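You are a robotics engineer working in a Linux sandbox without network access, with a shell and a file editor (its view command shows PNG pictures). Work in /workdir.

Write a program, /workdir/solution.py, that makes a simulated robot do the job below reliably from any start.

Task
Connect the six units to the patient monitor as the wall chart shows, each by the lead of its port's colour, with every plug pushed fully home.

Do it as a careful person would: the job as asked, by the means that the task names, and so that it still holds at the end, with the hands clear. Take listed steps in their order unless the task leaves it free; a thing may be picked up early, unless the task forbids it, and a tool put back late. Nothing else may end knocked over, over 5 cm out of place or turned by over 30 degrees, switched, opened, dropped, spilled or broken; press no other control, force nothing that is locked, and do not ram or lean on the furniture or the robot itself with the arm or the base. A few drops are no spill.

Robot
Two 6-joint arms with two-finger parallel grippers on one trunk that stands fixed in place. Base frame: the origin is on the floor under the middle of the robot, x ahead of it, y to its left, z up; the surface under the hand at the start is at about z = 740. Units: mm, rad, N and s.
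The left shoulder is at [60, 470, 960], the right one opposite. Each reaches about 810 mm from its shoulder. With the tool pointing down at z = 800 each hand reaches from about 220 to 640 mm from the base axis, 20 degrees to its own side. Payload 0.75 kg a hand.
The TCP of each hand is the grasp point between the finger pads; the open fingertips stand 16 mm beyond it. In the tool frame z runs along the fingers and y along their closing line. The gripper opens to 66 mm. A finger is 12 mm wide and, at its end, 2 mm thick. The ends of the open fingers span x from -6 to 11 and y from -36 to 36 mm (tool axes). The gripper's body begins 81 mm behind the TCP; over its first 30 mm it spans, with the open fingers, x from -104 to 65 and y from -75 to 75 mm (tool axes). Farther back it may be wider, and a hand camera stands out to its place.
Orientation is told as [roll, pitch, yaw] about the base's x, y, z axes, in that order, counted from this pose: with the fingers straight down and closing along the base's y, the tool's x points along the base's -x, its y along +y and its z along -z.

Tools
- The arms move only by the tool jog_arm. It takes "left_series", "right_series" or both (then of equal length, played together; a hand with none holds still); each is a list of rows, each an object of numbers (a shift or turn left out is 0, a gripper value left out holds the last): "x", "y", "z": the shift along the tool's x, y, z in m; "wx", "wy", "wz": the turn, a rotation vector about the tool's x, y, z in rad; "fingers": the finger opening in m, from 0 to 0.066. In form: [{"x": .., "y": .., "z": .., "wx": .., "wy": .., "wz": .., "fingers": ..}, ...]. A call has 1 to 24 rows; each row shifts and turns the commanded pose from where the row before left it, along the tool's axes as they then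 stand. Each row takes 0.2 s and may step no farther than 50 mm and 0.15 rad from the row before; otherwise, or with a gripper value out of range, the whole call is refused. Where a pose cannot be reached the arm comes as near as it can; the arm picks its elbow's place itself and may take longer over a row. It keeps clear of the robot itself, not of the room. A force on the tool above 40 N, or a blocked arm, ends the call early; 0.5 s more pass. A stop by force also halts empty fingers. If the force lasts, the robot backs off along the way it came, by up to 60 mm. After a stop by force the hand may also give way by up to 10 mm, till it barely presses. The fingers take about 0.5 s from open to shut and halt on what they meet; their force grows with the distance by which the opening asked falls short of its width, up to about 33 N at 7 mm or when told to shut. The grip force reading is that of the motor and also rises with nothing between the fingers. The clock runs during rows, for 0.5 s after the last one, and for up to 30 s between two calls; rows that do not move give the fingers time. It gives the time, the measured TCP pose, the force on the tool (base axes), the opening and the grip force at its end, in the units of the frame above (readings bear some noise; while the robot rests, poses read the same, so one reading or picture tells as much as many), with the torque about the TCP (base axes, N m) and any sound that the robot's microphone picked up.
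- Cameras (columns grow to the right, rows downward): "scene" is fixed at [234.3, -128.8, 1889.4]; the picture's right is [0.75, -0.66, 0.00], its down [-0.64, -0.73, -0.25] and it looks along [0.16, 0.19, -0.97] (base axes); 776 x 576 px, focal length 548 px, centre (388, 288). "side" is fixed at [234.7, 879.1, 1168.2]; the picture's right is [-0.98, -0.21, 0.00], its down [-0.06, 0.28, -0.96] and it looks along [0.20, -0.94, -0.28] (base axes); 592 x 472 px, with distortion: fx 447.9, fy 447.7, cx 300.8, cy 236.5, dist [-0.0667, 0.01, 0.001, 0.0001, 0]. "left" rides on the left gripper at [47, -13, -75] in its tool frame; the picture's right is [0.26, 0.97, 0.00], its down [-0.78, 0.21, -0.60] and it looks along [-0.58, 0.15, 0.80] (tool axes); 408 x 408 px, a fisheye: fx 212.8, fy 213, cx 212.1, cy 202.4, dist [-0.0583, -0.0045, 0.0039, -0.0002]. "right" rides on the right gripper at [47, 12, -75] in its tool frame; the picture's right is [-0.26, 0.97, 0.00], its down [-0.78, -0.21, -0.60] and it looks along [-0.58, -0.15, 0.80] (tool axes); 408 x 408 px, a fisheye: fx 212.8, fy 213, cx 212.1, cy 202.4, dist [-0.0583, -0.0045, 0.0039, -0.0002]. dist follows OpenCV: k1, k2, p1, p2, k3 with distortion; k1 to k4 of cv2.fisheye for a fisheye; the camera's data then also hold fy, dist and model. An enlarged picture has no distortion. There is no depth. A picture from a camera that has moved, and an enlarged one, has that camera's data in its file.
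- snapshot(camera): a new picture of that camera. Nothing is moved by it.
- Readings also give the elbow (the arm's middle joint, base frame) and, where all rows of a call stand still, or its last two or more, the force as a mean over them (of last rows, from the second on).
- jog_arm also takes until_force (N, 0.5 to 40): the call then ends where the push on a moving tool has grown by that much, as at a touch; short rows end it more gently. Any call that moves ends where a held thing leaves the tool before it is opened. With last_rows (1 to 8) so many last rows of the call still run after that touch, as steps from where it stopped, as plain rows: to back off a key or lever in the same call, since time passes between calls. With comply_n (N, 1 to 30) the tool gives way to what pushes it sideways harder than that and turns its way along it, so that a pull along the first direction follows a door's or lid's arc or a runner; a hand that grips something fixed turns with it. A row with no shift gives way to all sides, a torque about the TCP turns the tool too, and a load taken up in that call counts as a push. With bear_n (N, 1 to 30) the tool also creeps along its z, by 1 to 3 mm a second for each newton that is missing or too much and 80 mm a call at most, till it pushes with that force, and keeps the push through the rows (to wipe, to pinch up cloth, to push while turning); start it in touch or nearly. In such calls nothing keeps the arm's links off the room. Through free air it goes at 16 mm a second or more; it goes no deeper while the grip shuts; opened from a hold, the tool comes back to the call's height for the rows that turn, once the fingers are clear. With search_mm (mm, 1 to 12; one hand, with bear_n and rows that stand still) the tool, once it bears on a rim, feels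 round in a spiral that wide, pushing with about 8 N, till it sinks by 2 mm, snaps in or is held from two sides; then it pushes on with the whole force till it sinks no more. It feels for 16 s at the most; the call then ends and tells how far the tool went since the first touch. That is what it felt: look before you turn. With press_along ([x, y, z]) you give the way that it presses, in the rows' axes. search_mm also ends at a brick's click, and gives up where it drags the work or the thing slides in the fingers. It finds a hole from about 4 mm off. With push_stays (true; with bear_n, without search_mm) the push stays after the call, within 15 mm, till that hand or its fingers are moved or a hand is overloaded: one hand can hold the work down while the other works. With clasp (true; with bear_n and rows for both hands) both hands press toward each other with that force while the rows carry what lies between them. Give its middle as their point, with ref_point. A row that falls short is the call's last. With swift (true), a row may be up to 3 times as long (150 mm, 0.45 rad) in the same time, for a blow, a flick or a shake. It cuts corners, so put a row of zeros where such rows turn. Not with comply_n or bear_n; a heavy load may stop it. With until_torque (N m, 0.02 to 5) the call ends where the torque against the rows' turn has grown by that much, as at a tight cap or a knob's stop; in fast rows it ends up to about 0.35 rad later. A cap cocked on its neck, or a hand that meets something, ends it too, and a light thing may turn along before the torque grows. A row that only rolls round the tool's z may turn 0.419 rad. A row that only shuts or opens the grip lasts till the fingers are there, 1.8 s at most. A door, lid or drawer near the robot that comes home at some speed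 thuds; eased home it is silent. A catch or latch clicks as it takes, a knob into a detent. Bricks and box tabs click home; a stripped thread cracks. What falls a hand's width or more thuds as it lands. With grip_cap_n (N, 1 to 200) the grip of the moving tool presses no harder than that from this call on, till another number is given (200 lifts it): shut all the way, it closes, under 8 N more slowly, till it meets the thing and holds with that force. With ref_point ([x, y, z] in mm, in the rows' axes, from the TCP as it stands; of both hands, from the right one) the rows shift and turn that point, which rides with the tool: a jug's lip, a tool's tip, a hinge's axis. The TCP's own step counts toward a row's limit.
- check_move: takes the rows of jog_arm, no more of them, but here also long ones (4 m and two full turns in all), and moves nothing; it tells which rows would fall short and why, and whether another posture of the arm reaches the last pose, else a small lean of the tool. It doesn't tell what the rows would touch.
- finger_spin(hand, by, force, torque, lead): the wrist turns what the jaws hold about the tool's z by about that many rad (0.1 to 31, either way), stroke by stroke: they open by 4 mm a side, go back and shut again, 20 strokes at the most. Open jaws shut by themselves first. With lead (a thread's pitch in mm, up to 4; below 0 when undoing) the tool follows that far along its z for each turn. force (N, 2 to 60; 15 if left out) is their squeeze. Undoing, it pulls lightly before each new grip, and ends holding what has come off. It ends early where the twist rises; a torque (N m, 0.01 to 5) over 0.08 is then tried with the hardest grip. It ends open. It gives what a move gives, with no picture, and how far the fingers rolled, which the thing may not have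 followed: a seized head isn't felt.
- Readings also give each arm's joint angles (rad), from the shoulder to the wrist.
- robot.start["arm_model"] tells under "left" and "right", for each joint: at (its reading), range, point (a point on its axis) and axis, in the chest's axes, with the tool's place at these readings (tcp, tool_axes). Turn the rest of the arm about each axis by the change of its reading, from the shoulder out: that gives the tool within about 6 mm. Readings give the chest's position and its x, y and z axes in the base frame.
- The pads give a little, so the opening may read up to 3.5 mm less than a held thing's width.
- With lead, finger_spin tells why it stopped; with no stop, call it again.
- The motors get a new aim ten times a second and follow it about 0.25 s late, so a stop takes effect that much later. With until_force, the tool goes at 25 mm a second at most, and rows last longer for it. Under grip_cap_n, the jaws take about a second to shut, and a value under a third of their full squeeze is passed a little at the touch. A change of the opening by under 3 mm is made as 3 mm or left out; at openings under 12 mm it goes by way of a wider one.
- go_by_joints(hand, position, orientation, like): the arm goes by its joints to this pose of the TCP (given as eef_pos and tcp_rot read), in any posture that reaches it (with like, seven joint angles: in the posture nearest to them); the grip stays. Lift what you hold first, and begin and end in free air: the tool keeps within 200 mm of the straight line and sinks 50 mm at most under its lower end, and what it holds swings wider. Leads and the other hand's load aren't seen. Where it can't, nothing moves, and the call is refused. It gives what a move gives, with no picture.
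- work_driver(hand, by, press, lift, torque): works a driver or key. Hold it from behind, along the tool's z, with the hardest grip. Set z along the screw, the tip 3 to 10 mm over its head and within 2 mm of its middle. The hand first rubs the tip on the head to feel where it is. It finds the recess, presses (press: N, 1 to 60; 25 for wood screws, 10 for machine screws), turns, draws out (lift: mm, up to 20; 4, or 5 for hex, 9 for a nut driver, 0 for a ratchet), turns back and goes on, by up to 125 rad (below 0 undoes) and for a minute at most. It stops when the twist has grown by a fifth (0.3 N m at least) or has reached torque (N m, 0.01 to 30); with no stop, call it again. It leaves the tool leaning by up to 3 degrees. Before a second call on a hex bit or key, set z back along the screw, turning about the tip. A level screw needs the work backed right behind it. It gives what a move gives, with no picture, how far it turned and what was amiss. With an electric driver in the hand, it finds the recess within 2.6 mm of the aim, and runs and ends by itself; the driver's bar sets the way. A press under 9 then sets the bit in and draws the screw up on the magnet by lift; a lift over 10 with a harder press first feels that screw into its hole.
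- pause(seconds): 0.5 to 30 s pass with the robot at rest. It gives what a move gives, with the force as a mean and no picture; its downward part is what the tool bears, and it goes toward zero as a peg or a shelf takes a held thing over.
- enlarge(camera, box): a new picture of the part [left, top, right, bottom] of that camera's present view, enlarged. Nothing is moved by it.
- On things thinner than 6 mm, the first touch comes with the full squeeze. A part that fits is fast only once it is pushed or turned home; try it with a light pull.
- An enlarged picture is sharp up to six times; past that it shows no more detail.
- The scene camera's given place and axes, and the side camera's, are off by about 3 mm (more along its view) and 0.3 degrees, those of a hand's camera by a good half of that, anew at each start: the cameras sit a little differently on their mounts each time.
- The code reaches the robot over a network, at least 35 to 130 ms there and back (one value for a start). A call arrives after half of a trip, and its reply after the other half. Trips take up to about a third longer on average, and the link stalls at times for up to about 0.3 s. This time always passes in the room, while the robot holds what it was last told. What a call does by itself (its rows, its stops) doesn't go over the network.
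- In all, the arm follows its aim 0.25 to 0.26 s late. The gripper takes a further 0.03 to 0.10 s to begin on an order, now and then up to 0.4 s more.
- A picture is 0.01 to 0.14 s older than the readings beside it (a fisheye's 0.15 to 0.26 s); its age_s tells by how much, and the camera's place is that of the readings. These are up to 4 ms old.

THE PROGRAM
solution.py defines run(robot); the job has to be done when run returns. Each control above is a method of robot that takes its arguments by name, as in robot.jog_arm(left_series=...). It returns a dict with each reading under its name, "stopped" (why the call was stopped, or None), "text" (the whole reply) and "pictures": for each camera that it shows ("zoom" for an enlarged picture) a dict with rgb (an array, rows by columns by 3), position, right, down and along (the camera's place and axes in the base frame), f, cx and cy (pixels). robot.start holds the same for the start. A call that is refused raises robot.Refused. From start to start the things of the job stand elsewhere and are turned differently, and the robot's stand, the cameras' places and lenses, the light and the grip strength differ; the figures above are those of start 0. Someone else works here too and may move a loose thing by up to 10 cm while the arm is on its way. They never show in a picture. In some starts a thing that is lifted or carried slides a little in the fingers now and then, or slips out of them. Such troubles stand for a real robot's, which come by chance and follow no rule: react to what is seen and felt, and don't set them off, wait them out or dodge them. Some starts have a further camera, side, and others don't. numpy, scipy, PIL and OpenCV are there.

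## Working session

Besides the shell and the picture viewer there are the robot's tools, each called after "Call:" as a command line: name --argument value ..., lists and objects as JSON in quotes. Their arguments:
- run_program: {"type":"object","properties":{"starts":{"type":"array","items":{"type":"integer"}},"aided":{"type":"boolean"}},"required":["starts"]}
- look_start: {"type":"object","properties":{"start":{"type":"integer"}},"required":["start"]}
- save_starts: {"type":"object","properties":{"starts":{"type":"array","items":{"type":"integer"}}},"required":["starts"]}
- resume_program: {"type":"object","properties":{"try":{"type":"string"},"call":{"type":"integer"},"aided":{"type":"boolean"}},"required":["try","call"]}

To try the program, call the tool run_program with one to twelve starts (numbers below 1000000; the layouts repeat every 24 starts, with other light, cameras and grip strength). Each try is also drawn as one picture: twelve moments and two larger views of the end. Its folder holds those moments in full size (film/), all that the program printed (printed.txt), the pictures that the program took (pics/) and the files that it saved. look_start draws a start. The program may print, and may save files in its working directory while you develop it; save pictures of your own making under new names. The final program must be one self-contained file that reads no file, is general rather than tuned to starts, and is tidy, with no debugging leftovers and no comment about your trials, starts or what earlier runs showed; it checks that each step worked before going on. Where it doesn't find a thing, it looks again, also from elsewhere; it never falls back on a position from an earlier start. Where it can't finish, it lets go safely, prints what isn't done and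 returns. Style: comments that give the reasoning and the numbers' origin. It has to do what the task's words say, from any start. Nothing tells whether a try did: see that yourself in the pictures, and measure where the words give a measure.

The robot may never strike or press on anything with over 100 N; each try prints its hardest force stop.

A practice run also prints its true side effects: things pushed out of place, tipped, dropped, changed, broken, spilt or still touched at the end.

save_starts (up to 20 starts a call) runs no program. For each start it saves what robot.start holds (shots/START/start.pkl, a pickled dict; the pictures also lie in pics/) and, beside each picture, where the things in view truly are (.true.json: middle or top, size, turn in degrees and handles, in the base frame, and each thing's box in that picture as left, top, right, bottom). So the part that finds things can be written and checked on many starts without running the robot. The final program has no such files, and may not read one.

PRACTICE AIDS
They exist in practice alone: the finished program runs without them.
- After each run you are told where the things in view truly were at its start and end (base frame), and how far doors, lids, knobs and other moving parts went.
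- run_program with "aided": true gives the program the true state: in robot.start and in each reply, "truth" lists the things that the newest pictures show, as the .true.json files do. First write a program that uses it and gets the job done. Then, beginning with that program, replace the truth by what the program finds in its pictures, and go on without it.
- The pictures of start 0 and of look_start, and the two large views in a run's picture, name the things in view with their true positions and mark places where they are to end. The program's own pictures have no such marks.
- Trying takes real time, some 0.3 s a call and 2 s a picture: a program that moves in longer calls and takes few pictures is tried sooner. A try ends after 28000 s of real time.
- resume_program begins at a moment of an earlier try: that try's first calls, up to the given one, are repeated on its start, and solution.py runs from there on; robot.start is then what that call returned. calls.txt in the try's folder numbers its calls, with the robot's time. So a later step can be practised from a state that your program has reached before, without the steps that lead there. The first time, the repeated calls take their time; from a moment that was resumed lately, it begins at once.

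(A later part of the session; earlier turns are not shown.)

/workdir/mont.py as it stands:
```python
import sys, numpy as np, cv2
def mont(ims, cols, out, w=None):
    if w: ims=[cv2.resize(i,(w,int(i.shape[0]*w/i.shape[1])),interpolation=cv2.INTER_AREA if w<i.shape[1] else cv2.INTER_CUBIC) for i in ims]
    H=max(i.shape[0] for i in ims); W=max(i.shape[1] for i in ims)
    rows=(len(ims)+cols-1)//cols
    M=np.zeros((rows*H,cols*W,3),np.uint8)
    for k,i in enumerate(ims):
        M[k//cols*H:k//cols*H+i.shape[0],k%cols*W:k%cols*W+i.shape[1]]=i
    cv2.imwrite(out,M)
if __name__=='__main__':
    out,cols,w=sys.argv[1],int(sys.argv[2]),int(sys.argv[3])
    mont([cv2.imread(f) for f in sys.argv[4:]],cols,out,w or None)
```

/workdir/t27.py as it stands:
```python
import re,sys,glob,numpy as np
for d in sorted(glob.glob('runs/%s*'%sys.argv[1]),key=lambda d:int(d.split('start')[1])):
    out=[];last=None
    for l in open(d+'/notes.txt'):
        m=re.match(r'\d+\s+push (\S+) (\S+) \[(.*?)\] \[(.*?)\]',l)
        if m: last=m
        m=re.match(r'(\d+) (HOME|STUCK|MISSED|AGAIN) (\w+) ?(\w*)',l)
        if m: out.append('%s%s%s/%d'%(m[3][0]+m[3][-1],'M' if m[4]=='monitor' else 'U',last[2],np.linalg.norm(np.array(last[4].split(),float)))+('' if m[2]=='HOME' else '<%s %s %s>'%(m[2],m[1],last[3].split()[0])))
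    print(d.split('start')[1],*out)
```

```bash
cd /workdir; cat nt.sh; cat rec.py; cat t29.py; cat t31.py; ls runs | tail -30
```

```text
#!/bin/bash
# nt.sh RUN from to [extra grep -v pattern]
awk -v a=$2 -v b=${3:-99999} '$1>=a && $1<=b' runs/$1/notes.txt | grep -v "  gap \|saved\|skew\|grip off${4:+\\|$4}" | sed 's/\[ */[/g; s/ *\]/]/g; s/\. / /g; s/\.\]/]/g; s/  */ /g' | cut -c1-170
"""offline access to a run: Rec(run).view(call) / .state(call) with the classes of src/"""
import sys,pickle,glob,re,copy,cv2,numpy as np
from mont import mont
src=''.join(re.sub(r'^from (\w+) import \*\n+','',open(f).read(),flags=re.M)+'\n' for f in sorted(glob.glob('/workdir/src/m*.py'))+['/workdir/exp/log.py'])
open('/tmp/all_src.py','w').write(src);exec(compile(src,'/tmp/all_src.py','exec'))
def note(*a): pass
class U(pickle.Unpickler):
    def persistent_load(s,p): return globals().get(p,Trouble)
class Rec:
    def __init__(s,run):
        s.dir=f'/workdir/runs/{run}';s.log=pickle.load(open(s.dir+'/log.pkl','rb'))
        m=re.search(r'restored (\S+)/state_(\d+)',open(s.dir+'/printed.txt').read());s.base=int(m.group(2)) if m else 0
        s.states={int(f.split('_')[-1][:-4]):f for f in glob.glob(s.dir+'/state_*.pkl')}
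        if m: s.states.setdefault(s.base,f'/workdir/runs/{m.group(1)}/state_{s.base}.pkl')
        s.notes=[l.rstrip('\n') for l in open(s.dir+'/notes.txt')]
    def calls(s,pattern): return [int(l.split()[0]) for l in s.notes if re.search(pattern,l)]
    def state(s,n): return U(open(s.states[max([k for k in s.states if k<=n] or [min(s.states)])],'rb')).load()
    def colour(s,n): return [l.split()[2] for l in s.notes if re.match(r'\d+ (WAY|ROUND)',l) and int(l.split()[0])<=n][-1]
    def at(s,n):
        B=s.state(n);r=[r for _,_,r in s.log[:n-s.base+1] if 'left_eef_pos' in r][-1]
        for a in B.arms: a.read(r)
        return B
    def picture(s,n):
        p=dict(list(s.log[n-s.base][2]['pictures'].values())[0])
        if p['rgb'] is None:
            fs=sorted(glob.glob(s.dir+'/pics/*.png'),key=lambda f:int(f.split('/')[-1].split('_')[0]))
            after=sum(len(r.get('pictures',{})) for _,_,r in s.log[n-s.base:]);p['rgb']=cv2.imread(fs[-after])[:,:,::-1]
        if p['rgb'].ndim<3: p['rgb']=cv2.imdecode(p['rgb'],1)
        return p
    def view(s,n,B=None):
        B=B or s.at(n);return View(s.picture(n),B.arms[s.log[n-s.base][1]['camera']=='right'])
def draw(view,fit=None,text='',w=408,gamma=.7,P=None):
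    im=(255*np.clip(view.rgb[:,:,::-1]/220,0,1)**gamma).astype(np.uint8);k=w/im.shape[1];im=cv2.resize(im,None,fx=k,fy=k,interpolation=cv2.INTER_CUBIC)
    dot=lambda p,c:cv2.circle(im,tuple(np.clip((np.array(p)+.5)*k*8-4,-9999,99999).astype(int).tolist()),int(8*max(1,k*.7)),c,-1,cv2.LINE_AA,3)
    if fit is not None and hasattr(fit,'debug'):
        Q,edges,normals,good,seen=fit.debug
        for p,e,n,g,s in zip(view.project(apply(fit.pose,Q)),edges,normals,good,seen):
            dot(p,(255,128,0) if not s else (0,255,0) if g and abs((p-e)@n)<1.5 else (255,0,255))
    for p in [] if P is None else view.project(P): dot(p,(255,255,0))
    im=im[::-1,::-1].copy();cv2.putText(im,text,(4,16),0,.5,(0,0,0),3);cv2.putText(im,text,(4,16),0,.5,(0,255,255),1);return im
from rec import *
import time
for s in (0,1,2,3,4,5,8,10):
    R=Rec('036_start%d'%s);B=R.at(R.calls('ORDER')[0])
    print(s,'props',[(c,B.prop(c).round()) for c in B.colours if B.prop(c) is not None])
    for c in ('orange','yellow'):
        t=time.time();plug,name=B.pairs(c,B.loose[c])[0];w=B.way(c,plug,name)
        print('  ',c,name,eul(plug)[[0,1,5]].round(),w and (w.arm.hand,np.round(w.grip),'' if w.spot is None else eul(w.spot)[[0,1,5]].round(),w.then and np.round(w.then)),'%.0fs'%(time.time()-t))
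from rec import *
runs={}
for d in sorted(glob.glob('runs/*_start*')):
    if glob.glob(d+'/state_*.pkl') and int(d[5:8])>=27: runs[int(d.split('start')[1])%24]=d if int(d[5:8]) in (27,36,39) else runs.get(int(d.split('start')[1])%24,d)
for s,d in sorted(runs.items()):
    f=sorted(glob.glob(d+'/state_*.pkl'),key=lambda f:int(f.split('_')[-1][:-4]))[0];B=U(open(f,'rb')).load();B.__class__=Job
    B.home=set();B.colours=list(COLOURS)
    sq=inv(Grip(45,False,0,1).pose(B.floor(),B.table))@B.floor();out=[]
    for c,n in [('yellow','yellow')]+[(c,'monitor') for c in ROW]+[('orange','orange')]:
        t=''
        for a in B.arms:
            T=along(B.port(c,n),-14+(B.slack(c) if n==c else 0))@inv(sq);w=T[:3,3]-HAND*T[:3,2]-SHOULDER[a.hand];t+='%4d'%(606-norm(w))
        out.append(c[:3]+n[0]+t)
    print('%2d'%s,eul(B.devices['monitor'])[[0,1,5]].round().astype(int),' |'.join(out))
033_start0
033_start1
033_start10
033_start2
033_start5
033_start8
034_start0
035_start0
036_start0
036_start1
036_start10
036_start2
036_start3
036_start4
036_start5
036_start8
037_start4
038_start8
039_start24
039_start26
039_start27
039_start28
039_start30
039_start31
039_start32
039_start33
039_start37
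039_start39
039_start41
039_start42
```

```bash
cd /workdir && cat lay.py && cat t33.py && cat tr.py && cat sv.py && cat pv.py && cat g1.py && OMP_NUM_THREADS=1 python3 t31.py && python3 lay.py "[0,6,9,10,11,17]"
```

```text
import json,glob,numpy as np,cv2,pickle,sys
from mont import mont
ims=[]
col={'red':(0,0,255),'blue':(255,80,0),'yellow':(0,220,220),'orange':(0,130,255),'green':(0,180,0)}
for s in eval(sys.argv[1]):
    p=pickle.load(open(f'shots/{s}/start.pkl','rb'))['pictures']['scene']
    k=2.2
    y,x=np.meshgrid(np.arange(600,-600,-k),np.arange(660,150,-k));P=np.stack([x,y,745+0*x],-1)-p['position']
    z=P@p['along'];u=P@p['right']/z*p['f']+p['cx'];v=P@p['down']/z*p['f']+p['cy']
    im=cv2.remap(np.array(p['rgb'])[:,:,::-1].copy(),u.astype('f4'),v.astype('f4'),cv2.INTER_CUBIC)
    for f in glob.glob(f'shots/{s}/pics/*.true.json'):
        for t in json.load(open(f))['things']:
            c=col.get(t['name'].split()[0]);px=lambda q:(int((600-q[1])/k),int((660-q[0])/k))
            if t['name'].endswith('plug') and c:
                h=np.radians(t['yaw']+90);q=np.array(t['centre'][:2]);d=np.array([np.cos(h),np.sin(h)])
                cv2.arrowedLine(im,px(q-25*d),px(q+30*d),c,2,cv2.LINE_AA,0,.3)
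    cv2.putText(im,str(s),(4,18),0,.6,(255,255,0),2);ims.append(im)
mont(ims,3,'v/a.png')
import glob,re,sys
for d in sorted(glob.glob('runs/%s_*'%sys.argv[1])):
    L=[re.sub(r'\s+',' ',l).replace('[ ','[') for l in open(d+'/notes.txt')];out=[]
    for i,l in enumerate(L):
        if ' pivoted' in l:
            w=[x for x in L[:i] if ' ROUND' in x or ' ASKEW' in x][-1];h=next((x for x in L[i:] if 'in hand' in x),None)
            if h and 'ROUND' in w:
                e=h.split('[')[1].split(']')[0].split();g=w.split('[')[2].split();out.append('%s%s t%s a%s F%s: x%s z%s p%s'%(w.split()[2][:3],w.split()[3][0],g[0],g[2],l.split()[3],e[0],e[2],e[4]))
    print(d[-2:],' | '.join(out))
"""tr.py RUN from to : true tool poses and texts by call"""
from rec import *
R=Rec(sys.argv[1])
for n in range(int(sys.argv[2]),int(sys.argv[3])+1):
    name,k,r=R.log[n-R.base]
    if 'left_eef_pos' not in r: continue
    B=R.at(n);h=k.get('hand') or ('left' if 'left_series' in k else 'right');a=B.arms[h=='right']
    print(n,name[:3],h[0],len(k.get(h+'_series',[])),eul(a.pose@frame(DOWN)).round().astype(int).tolist(),a.force.round().astype(int).tolist(),a.opening,[t[:110] for t in extra(r)])
"""sv.py cols width RUN:[calls] ...: surveys as plans centred on given y (call or (call,y))"""
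from rec import *
def plan_of(R,n,yc,w,half=250):
    v=R.view(n)
    if yc is None: yc=v.on_level(v.c[None],745)[0,1]
    y,x=np.meshgrid(np.arange(yc+half,yc-half,-1.),np.arange(580,170,-1.));uv=v.project(np.stack([x,y,745+0*x],-1))
    im=(255*np.clip(v.sample(uv,v.rgb)[:,:,::-1]*v.inside(uv)[...,None]/235,0,1)**.8).astype(np.uint8)
    im=cv2.resize(im,(w,w*410//(2*half)),interpolation=cv2.INTER_AREA);cv2.putText(im,'%s %d y=%d'%(R.dir[-7:],n,yc),(4,14),0,.45,(0,255,255),1);return im
ims=[]
for a in sys.argv[3:]:
    run,cs=a.split(':');R=Rec(run);have=[i+R.base for i,(n,k,r) in enumerate(R.log) if n=='snapshot' and k['camera'] in SHOULDER]
    for c in eval(cs):
        c,y=c if isinstance(c,tuple) else (c,None)
        ims.append(plan_of(R,max(h for h in have if h<=c),y,int(sys.argv[2])))
mont(ims,int(sys.argv[1]),'v/a.png')
"""pv.py cols width RUN:[calls] ...: the pictures taken at (or last before) these calls"""
from rec import *
ims=[]
for a in sys.argv[3:]:
    run,cs=a.split(':');R=Rec(run);have=[i+R.base for i,(n,k,r) in enumerate(R.log) if n in('snapshot','enlarge') and k['camera'] in SHOULDER]
    for c in eval(cs):
        for n in ([h for h in have if c[0]<=h<=c[1]] if isinstance(c,tuple) else [max(h for h in have if h<=c)]):
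            ims.append(draw(R.view(n),None,'%s %d'%(run[4:],n),int(sys.argv[2])))
mont(ims,int(sys.argv[1]),'v/a.png')
"""g1.py colour runs...: before/after plans round the first plug-in"""
from rec import *
def plan_of(R,n,yc,w,half=210):
    v=R.view(n);B=R.state(n);F=B.floor()
    y,x=np.meshgrid(np.arange(yc+half,yc-half,-1.),np.arange(20,-300,-1.));uv=v.project(apply(F,np.stack([x,y,0*x],-1)))
    im=(255*np.clip(v.sample(uv,v.rgb)[:,:,::-1]*v.inside(uv)[...,None]/235,0,1)**.8).astype(np.uint8)
    im=cv2.resize(im,(w,w*320//(2*half)),interpolation=cv2.INTER_AREA);cv2.putText(im,'%s %d'%(R.dir[-11:],n),(4,w*320//(2*half)-6),0,.45,(0,0,255),1);return im
col=sys.argv[1];ims=[]
for run in sys.argv[2:]:
    R=Rec(run);have=[i+R.base for i,(n,k,r) in enumerate(R.log) if n=='snapshot' and k['camera'] in SHOULDER]
    w=R.calls(r'(WAY|ROUND) '+col);h=R.calls(r'(HOME|STUCK) '+col)
    if not h: continue
    yc={'orange':-40,'yellow':40,'blue':200,'red':200}.get(col,-200);half=210 if col in SHORT else 280
    ims+=[plan_of(R,max(n for n in have if n<=w[0]),yc,266,half),plan_of(R,min(n for n in have if n>h[0]),yc,266,half)]
mont(ims,6,'v/a.png')
 0 [538  38  -9] yely 192-199 |yelm 142-102 |redm 121 -68 |blum  99 -34 |grem  74  -1 |blam  49  31 |oram  22  64 |orao -58 155
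 1 [462  34 -13] yely 229-136 |yelm 193 -75 |redm 170 -39 |blum 146  -4 |grem 120  30 |blam  93  65 |oram  65 100 |orao -25 207
 2 [509 -23   9] yely 152 -26 |yelm  92  24 |redm  59  52 |blum  26  79 |grem  -7 105 |blam -41 129 |oram -75 152 |orao-151 198
 3 [497  11  -5] yely 216-140 |yelm 147 -44 |redm 120 -11 |blum  92  21 |grem  64  54 |blam  34  86 |oram   4 118 |orao -69 191
 4 [489 -17 -12] yely 192-131 |yelm 136 -38 |redm 112  -3 |blum  87  31 |grem  61  65 |blam  33  99 |oram   5 133 |orao -64 212
 5 [492  14 -16] yely 198-169 |yelm 158 -81 |redm 139 -45 |blum 118 -10 |grem  95  24 |blam  71  59 |oram  46  94 |orao -34 198
 6 [495  98  -2] yely 267-203 |yelm 212-116 |redm 187 -82 |blum 161 -49 |grem 133 -16 |blam 104  16 |oram  75  48 |orao -26 152
 7 [534  35   6] yely 219-144 |yelm 130 -49 |redm 100 -19 |blum  69   8 |grem  38  36 |blam   6  63 |oram -25  89 |orao-117 155
 8 [524  56   6] yely 239-161 |yelm 153 -64 |redm 123 -34 |blum  92  -4 |grem  61  24 |blam  29  51 |oram  -2  78 |orao -84 141
 9 [509 -36  12] yely 182 -43 |yelm  76  44 |redm  42  70 |blum   7  95 |grem -26 119 |blam -61 141 |oram -96 162 |orao-160 196
10 [ 507 -150   -8] yely 101 -28 |yelm  13  78 |redm -15 110 |blum -44 141 |grem -74 171 |blam-104 200 |oram-135 229 |orao-212 292
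11 [512 -42   8] yely 162 -39 |yelm  77  36 |redm  44  63 |blum  10  90 |grem -22 116 |blam -56 140 |oram -91 162 |orao-154 201
12 [497   9   9] yely 177 -44 |yelm 127   0 |redm  94  28 |blum  61  57 |grem  28  84 |blam  -5 110 |oram -39 135 |orao-129 194
13 [511  21   5] yely 209-106 |yelm 134 -28 |redm 103   1 |blum  72  31 |grem  40  60 |blam   7  87 |oram -24 114 |orao-114 180
15 [543  42  -9] yely 188-194 |yelm 141-106 |redm 120 -72 |blum  97 -38 |grem  73  -5 |blam  48  27 |oram  21  59 |orao -21 110
17 [ 503 -119   -1] yely 119 -11 |yelm  32  77 |redm   0 108 |blum -30 137 |grem -63 165 |blam -95 192 |oram-128 218 |orao-195 266
18 [499  72  -3] yely 217-132 |yelm 190 -93 |redm 164 -60 |blum 137 -27 |grem 109   5 |blam  80  37 |oram  50  69 |orao -49 168
```

View /workdir/v/a.png

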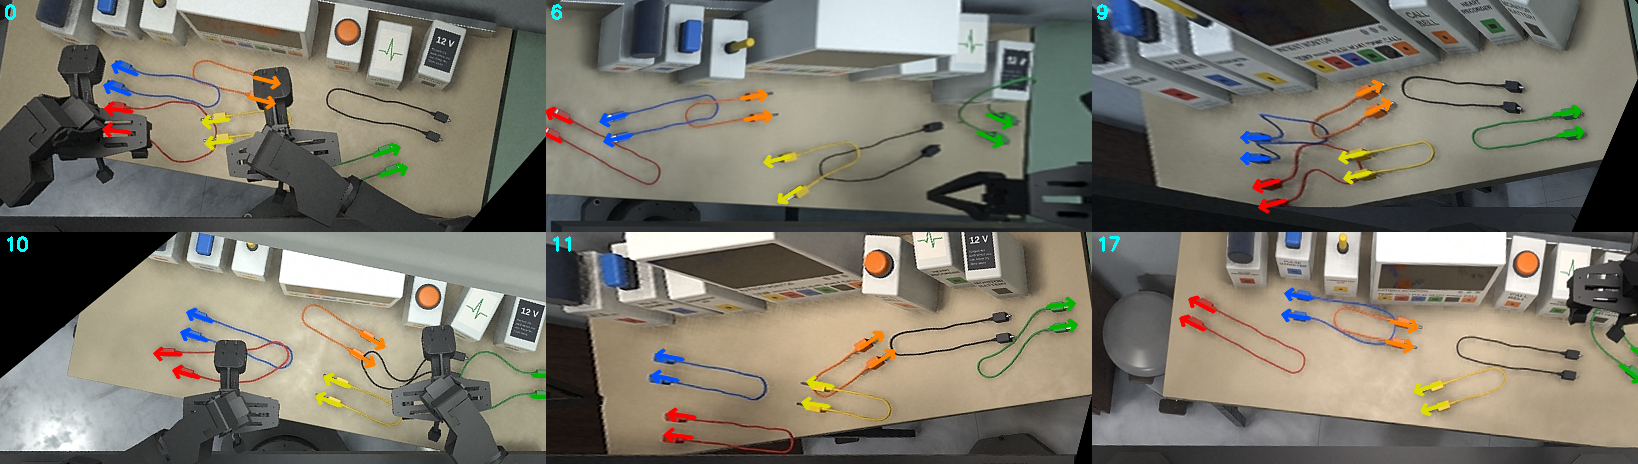

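```bash
cd /workdir && python3 t27.py 039 | cut -c1-260; python3 t33.py 039 | cut -c1-300; grep -h "WAY\|ROUND" runs/039_*/notes.txt | sed 's/\[ */[/g; s/ *\]/]/g; s/\. / /g; s/\.\]/]/g; s/  */ /g' | awk -F'[' '{split($3,g," "); if (g[3]!=0 && g[3]!=90 && g[3]!=-90) print}' | cut -c1-140
```

```text
24 oeU29/28 oeM20/25 ywU29/35 ywM17/21 beM17/21 beU17/27 rdM12/20 rdU17/27 bkM17/17 bkU20/27 gnM17/32 gnU20/26
26 oeU26/35 oeM20/25 ywU17/28 ywM17/19 beM7/22<MISSED 434 0.7> beM17/20 beU17/21 rdM7/17<MISSED 519 1.> rdM20/30 rdU20/22 bkM20/30 bkU29/37<STUCK 661 3.1> bkU29/33 gnM17/23 gnU32/37<STUCK 777 10.9> heU23/27<AGAIN 794 15.>
27 oeU20/27 oeM32/36<STUCK 254 23.8> ywU26/32 ywM20/25 beM17/26 beU17/23 rdM12/20 rdU20/28 bkM23/26 bkU17/23 gnM17/14 gnU12/13
28 oeU20/25 oeM20/22 ywU17/23 ywM20/26 beM20/22 beU17/27 rdM20/26 rdU20/27 bkM23/32 bkU20/26 gnM12/18 gnU20/22
30 oeU35/28<STUCK 187 23.2> oeM26/34<STUCK 226 20.8> skU32/33<AGAIN 247 22.5> skU35/35<AGAIN 268 23.2> ywU17/21 ywM12/19 beU17/25 beM35/35<STUCK 502 7.1> beM17/21 rdM17/19 rdU17/21 bkM17/20 bkU17/20 gnM17/22 gnU20/24 heU29/29<AGAIN 880 30.4> skU35/35<AGAIN 913
31 oeU20/24 oeM20/31 ywU17/20 ywM23/30 beM17/29 beU20/23 rdM17/26 rdU23/24 gnM17/21 gnU23/31 bkM20/27 bkU20/22
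32 oeU23/29 oeM23/33 ywU20/19 ywM26/31 beM17/28 beU17/25 rdM17/25 rdU20/24 gnM17/30 gnU29/33 bkM17/25 bkU26/34
33 oeU17/35 oeM23/26 ywU23/27 ywM20/23
37 oeU17/22 oeM12/19 ywU23/22 ywM26/38<STUCK 307 20.6> skU32/37<AGAIN 328 25.2> heU23/24<AGAIN 345 29.1> beM17/28 beU17/24 rdM7/15<MISSED 455 0.6> rdM20/24 rdU12/19 bkM23/27 bkU17/24 gnM20/37<STUCK 637 11.6> skU29/28<AGAIN 658 10.9> skU23/38<AGAIN 675 9.8>
39 ywU17/25 ywM20/25 oeU23/32
41 oeU23/26 oeM23/29 ywU35/26<STUCK 329 25.> ywM17/28 beU23/27
42 oeU20/25 oeM20/23 ywU23/29 ywM20/23 beM12/21 beU20/23 rdM17/20 rdU12/18 bkM17/28 bkU23/24 gnU2/21
24 orao t-25 a0 F3.8: x3.6 z-0.2 p-0.7 | blam t0 a12 F3.6: x2.9 z0.4 p-1.3
26 orao t0 a0 F4.7: x3.3 z0. p-4.7 | yely t20 a0 F4.0: x2.2 z1.4 p2.4 | yelm t0 a-20 F3.6: x3.5 z-0.1 p-0.3 | redm t0 a12 F3.7: x1.5 z0.8 p-1.9 | redr t0 a20 F3.5: x2.3 z-0.1 p-0.1
27 orao t-25 a0 F4.3: x2.8 z3. p-4.6 | yely t0 a0 F4.5: x1.6 z0.3 p-3. | blum t30 a-12 F2.9: x0. z1.4 p-0.3 | blam t0 a12 F3.4: x1.1 z5.2 p-12.1
28 yely t0 a0 F4.2: x2.5 z3.6 p-10.1 | blum t30 a-12 F3.3: x1.1 z3.2 p-0.7 | blam t0 a0 F3.7: x3.7 z3.6 p-13.3
30 yely t0 a20 F4.1: x2.2 z-0.1 p-0.7 | blum t30 a20 F3.8: x0.6 z1.4 p-0.4 | greg t0 a0 F4.8: x2.4 z4.3 p-12.8
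31 orao t0 a0 F3.3: x2.1 z-0.5 p-0.4 | grem t30 a-20 F4.7: x13.2 z-5.7 p-5.3 | grem t30 a-12 F3.8: x2.4 z0.7 p-0.8
32 orao t-25 a0 F4.1: x5.5 z1.4 p-2.6 | yely t0 a0 F3.7: x0.4 z3.2 p-6.4 | blum t0 a-12 F3.6: x1.9 z4.5 p-9.6
33 orao t0 a0 F3.5: x1.4 z3.5 p-11.1 | yely t0 a12 F3.3: x1.4 z0.6 p-0.3
37 orao t0 a0 F3.1: x1.1 z1.7 p-0.4 | yely t0 a0 F3.4: x-0.8 z3.5 p2. | redr t-25 a0 F2.6: x1.6 z3.3 p2.3 | grem t20 a0 F3.3: x1.1 z3.7 p-2.9 | greg t20. a-64. F2.7: x5.9 z2.7 p0.9
39 yelm t30 a12 F3.1: x1.9 z1.7 p-0.2 | orao t0 a0 F3.0: x0.7 z3.4 p-8.
41 orao t0 a0 F3.3: x1.7 z0.8 p-5.4 | blub t20 a0 F2.5: x0.4 z-1.3 p-0.6 | blum t0 a0 F2.7: x3.3 z3.2 p-15.3 | blum t45. a-75. F4.6: x9.8 z3.9 p5.6
42 yely t0 a0 F4.5: x0.5 z4.6 p1.5 | blam t0 a12 F3.0: x3.7 z4.3 p-7.6
479 ROUND black monitor [396 -369 748 -3 1 -112] right [0 0 12 4] [396 -369 -72] pivot
570 ROUND green monitor [349 -168 742 7 -19 -48] left [30 0 -12 4] [354 -138 -48] pivot
230 ROUND orange monitor [474 -134 748 -2 -2 -148] right [30 1 12 4] [380 -119 72] 
365 ROUND yellow monitor [410 191 745 -1 -0 104] left [0 0 -20 4] [410 191 64] pivot
490 ROUND red monitor [256 242 747 0 1 93] left [0 0 12 4] [286 247 93] pivot
546 ROUND red red [217 226 746 1 1 103] left [0 0 20 4] [293 238 83] pivot
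361 ROUND blue monitor [452 292 747 2 -1 116] left [30 0 -12 4] [512 284 36] pivot
506 ROUND black monitor [393 -274 748 -2 -1 -108] right [0 0 12 4] [393 -274 -88] pivot
365 ROUND blue monitor [483 359 747 3 -2 107] left [30 0 -12 4] [513 353 47] pivot
279 ROUND yellow yellow [236 53 745 1 -0 123] left [0 0 20 4] [291 21 83] pivot
467 WAY blue monitor [372 -14 745 39 2 -84] left [45 0 -39 1] 
512 ROUND blue monitor [475 124 747 0 1 -41] left [30 0 20 4] [456 125 -21] pivot
745 ROUND green monitor [358 -90 745 -39 13 -130] right [20 1 9 4] [334 31 -110] 
747 ROUND green monitor [359 -94 751 -41 2 -131] right [20 1 11 4] [334 28 -111] 
774 WAY green monitor [302 1 746 -31 -1 -120] left [45 0 1 1] 
533 ROUND green monitor [414 -119 748 7 -19 -4] left [30 0 -28 4] [475 -59 -24] pivot
537 ROUND green monitor [415 -121 746 1 -5 -2] left [30 0 -20 4] [475 -61 -22] pivot
570 ROUND green monitor [492 20 748 -1 2 28] left [30 0 -12 4] [463 50 28] pivot
242 ROUND yellow yellow [306 -47 744 1 2 125] left [0 0 -12 4] [327 46 105] pivot
269 ROUND yellow yellow [327 -33 745 0 -2 133] left [0 0 -12 4] [405 95 93] pivot
413 ROUND blue monitor [419 336 748 1 1 110] left [0 0 -12 4] [419 336 70] pivot
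754 WAY black black [417 -190 760 -55 21 -46] right [25 0 55 1] 
227 WAY orange monitor [423 -25 745 -59 -14 82] right [45 0 59 1] 
238 WAY orange monitor [423 -25 746 -47 -9 78] right [45 0 47 1] 
319 ROUND yellow yellow [279 6 744 -1 11 106] left [0 0 12 4] [303 72 86] pivot
321 ROUND yellow yellow [280 7 746 -1 -0 104] left [0 0 12 4] [284 8 84] pivot
458 ROUND blue monitor [355 169 741 94 3 93] left [20 0 -79 4] [396 116 73] 
517 ROUND blue monitor [395 60 743 -86 -1 -147] right [-25 0 86 4] [469 -170 -67] pivot
688 ROUND green green [510 -253 748 -41 28 -149] right [0 0 26 4] [476 -227 -69] pivot
704 ROUND green green [508 -256 752 43 23 -149] right [20 0 -13 4] [444 -234 -89] pivot
740 ROUND green green [505 -260 761 -63 27 -151] right [0 0 33 4] [505 -260 -51] pivot
777 ROUND green green [502 -254 756 -48 21 -130] right [-25 0 33 4] [468 -228 -90] pivot
815 ROUND green green [459 -196 745 94 20 -148] right [20 0 -64 4] [459 -196 112] pivot
205 ROUND yellow monitor [523 146 748 -1 2 -34] left [30 0 12 4] [523 146 -14] pivot
339 WAY yellow monitor [473 110 740 16 1 60] right [45 0 -16 1] 
400 ROUND blue monitor [509 150 744 -1 1 67] left [0 1 -20 4] [440 66 47] 
521 ROUND blue monitor [486 221 744 0 2 78] left [0 0 -12 4] [402 -12 98] 
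588 ROUND blue monitor [474 -56 749 90 13 21] right [45 0 -75 4] [474 -56 21] pivot
645 WAY blue monitor [415 21 747 -57 -1 18] right [45 0 27 1] 
708 ROUND red monitor [468 110 743 1 2 7] right [30 0 28 4] [432 53 7] pivot
578 ROUND black monitor [481 -349 748 -1 -2 -112] right [0 0 12 4] [481 -349 -52] pivot
737 ROUND green monitor [476 -46 748 2 1 33] left [30 0 -28 4] [443 13 13] pivot
752 ROUND green monitor [477 -47 747 1 1 33] left [30 0 -28 4] [416 -20 13] pivot
```

```bash
cd /workdir && ./nt.sh 039_start30 172 187 | grep "push\|STUCK" | tail -7; ./nt.sh 039_start30 210 226 | grep "push\|STUCK"| tail -5;  ./nt.sh 039_start30 865 880 | grep "push\|AGAIN"| tail -5; ./nt.sh 039_start27 240 254 | grep "push\|STUCK"| tail -5; ./nt.sh 039_start41 315 329 | grep "push\|STUCK"| tail -5;  ./nt.sh 039_start26 765 794 | grep "push\|STUCK\|AGAIN"| tail -14; ./nt.sh 039_start37 625 675 | grep "push\|STUCK\|AGAIN"| tail -22
```

```text
182 push 1.5 20 [24.3 -2.4 -0.8 -0.7 -0 0.1] [-17 9 6] 0.72 16.6
183 push 1.5 23 [24.6 -3.9 -0.2 -0.8 -0.1 0.1] [-21 17 11] 0.62 16.6
184 push 0.5 26 [23.8 -7.4 -0 -1.7 0 0.1] [-19 13 7] 0.55 17.0
185 push 1.5 29 [23.7 -8.8 0.2 -2 -0.1 0.1] [-20 13 7] 0.49 17.0
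186 push 1.5 32 [23.2 -10.6 0.6 -2.4 -0.1 0.2] [-21 15 6] 0.44 17.0
187 push 1.5 35 [23.2 -14.7 2 -3 -0.2 -0.1] [-22 17 7] 0.40 17.8
187 STUCK orange orange [23.2 -14.7 2] roll -30
222 push 1.5 17 [20.6 0.8 0.4 0 -0 0.5] [-27 17 7] 0.90 17.0
223 push 0.5 20 [20.7 0.8 0.4 -0.1 -0 0.6] [-26 13 5] 0.77 17.0
224 push 0.5 23 [20.7 0.9 0.4 -0 -0 0.7] [-29 17 4] 0.67 17.0
225 push 0.5 26 [20.8 0.8 0.4 -0.1 -0 0.7] [-30 17 4] 0.59 17.0
226 STUCK orange monitor [22.9 0.6 0.4] roll 0
877 push 0.5 23 [22.9 0.2 0.2 0 0 0.1] [-29 18 5] 0.67 16.6
878 push 0.5 26 [23.1 0.1 0.5 -0.1 -0.1 0.2] [-28 19 3] 0.59 16.6
879 push 0.5 29 [27.1 0.2 0.7 -0.4 -0.3 0.2] [-26 15 1] 0.53 16.6
880 push 0.5 29 [30.4 0.2 1 -0.3 -0.4 0.1] [-25 16 -0] 0.53 16.6 heard: snap
880 AGAIN home
250 push 0.5 23 [21.4 2.8 -1.3 0.5 0.2 -0.2] [-26 -9 8] 0.66 16.7
251 push 0.5 26 [22.8 3.6 -1.6 0.3 0.2 0.3] [-27 -10 10] 0.58 16.7
252 push 0.5 29 [23.4 3.5 -1.6 0.4 0.2 0.1] [-29 -12 11] 0.52 16.7
253 push 0.5 32 [23.8 3.4 -1.8 0.5 0.2 0.2] [-30 -16 13] 0.47 16.7
254 STUCK orange monitor [24.6 1.7 -0.5] roll 30
326 push 0.5 29 [24.5 6.1 1.1 1.3 0 0.2] [-21 -14 7] 0.40 17.2
327 push 1.5 29 [24.9 9.5 2.3 1.9 0.1 0.1] [-25 -18 12] 0.40 17.4
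328 push 0.5 32 [24.9 11.3 2.4 2.3 0.1 0.1] [-27 -18 12] 0.36 17.4
329 push 0.5 35 [25 16 3.6 2.6 0 1.1] [-22 -13 8] 0.33 18.2
329 STUCK yellow yellow [25 16 3.6] roll 30
772 push 1.5 17 [9.5 0.3 -1.1 0.4 0.5 -0.4] [-24 0 2] 1.00 16.8
773 push 1.5 20 [10.3 0.1 -1.5 0.3 0.3 -0.5] [-27 -1 1] 1.00 16.8
774 push 1.5 23 [10.5 0.2 -1.6 0.2 0.6 -0.5] [-34 0 2] 1.00 16.8
775 push 0.5 26 [10.4 0.2 -1.6 0.4 0.5 -0.8] [-31 0 1] 1.00 16.8
776 push 0.5 29 [10.6 0.3 -1.7 0.4 0.5 -0.8] [-33 0 0] 1.00 16.8
777 push 0.5 32 [10.9 0.5 -1.4 0.5 0.5 -0.9] [-37 -1 -1] 1.00 16.8
777 STUCK green green [10.9 0.5 -1.4] roll 0
789 push 4 2 [11 -0.2 0 0.2 0.5 -0] [-23 -3 13] 1.00 16.8
790 push 1.5 7 [11.4 -0.4 -0 0.4 0.4 -0.3] [-19 -1 7] 1.00 16.8
791 push 1.5 12 [11.9 -0.1 -0.4 0.3 0.2 0] [-18 -0 5] 1.00 16.8
792 push 1.5 17 [12.2 -0.1 -0.4 0.1 0.3 0.2] [-27 -1 6] 1.00 16.8
793 push 1.5 20 [13.2 0.1 -0.5 0.1 0.4 0.3] [-25 -2 2] 1.00 16.8
794 push 1.5 23 [15 -0.2 0.1 0 0.2 0.1] [-27 -1 3] 1.00 16.8 heard: snap
794 AGAIN home
633 push 4 2 [9.3 -0.2 0.4 0.2 0.1 -0.2] [-19 -17 8] 1.00 16.9
634 push 1.5 7 [9.8 -0.4 0.4 -0 -0 -0.2] [-16 -8 5] 1.00 16.9
635 push 1.5 12 [10.4 -0.6 0.2 0.1 0.1 -0.1] [-21 -10 5] 1.00 16.9
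636 push 1.5 17 [11.5 -0.8 0.3 -0 -0 -0.2] [-27 -13 5] 0.99 16.9
637 push 0.5 20 [11.6 -0.9 0.1 -0 0.2 -0.3] [-33 -18 5] 0.84 16.9
637 STUCK green monitor [11.6 -0.9 0.1] roll 0
650 push 4 2 [10.5 -0.4 -0.1 0 0.1 0] [-13 19 7] 1.00 16.9
651 push 1.5 7 [10.3 -0.4 -0.1 0 0.1 0.1] [-6 -3 5] 1.00 16.9
652 push 1.5 12 [10.4 -0.6 -0.1 -0 0 0.1] [-13 -7 6] 1.00 16.9
653 push 1.5 17 [10.5 -0.8 -0 0 -0 0] [-22 16 6] 0.76 16.9
654 push 1.5 20 [10.5 -1.1 0 -0.1 -0.1 0.1] [-21 12 4] 0.64 16.9
655 push 1.5 23 [10.6 -1.3 -0.1 -0.2 0 0.1] [-21 9 1] 0.56 16.9
656 push 1.5 26 [10.7 -1.4 -0.1 -0.2 0 -0] [-23 14 2] 0.49 16.9
657 push 1.5 29 [10.9 -1.7 -0.2 -0.2 -0 -0.2] [-24 15 3] 0.44 16.9
658 AGAIN stuck
670 push 4 2 [9.8 -0.3 -0 0.1 0.3 0.1] [-10 15 8] 1.00 16.9
671 push 1.5 7 [9.7 -0.4 -0 0 0.3 0.1] [-7 -6 6] 1.00 16.9
672 push 1.5 12 [9.7 -0.7 0 -0 0.2 -0] [-11 -8 7] 1.00 16.9
673 push 1.5 17 [9.6 -0.6 -0.1 0 0.2 0.1] [-20 11 5] 0.77 16.9
674 push 1.5 20 [9.7 -1.1 -0.4 -0.2 0.2 0.1] [-17 0 5] 0.65 16.9
675 push 1.5 23 [9.8 -1.2 -0.4 -0.2 0.3 0.2] [-28 26 4] 0.57 16.9
675 AGAIN stuck
```

```bash
cd /workdir && python3 lay.py "[7,8,12,13,14,15,16,18,19,20,21,22,23,3,4]"
```

```text
(no output)
```

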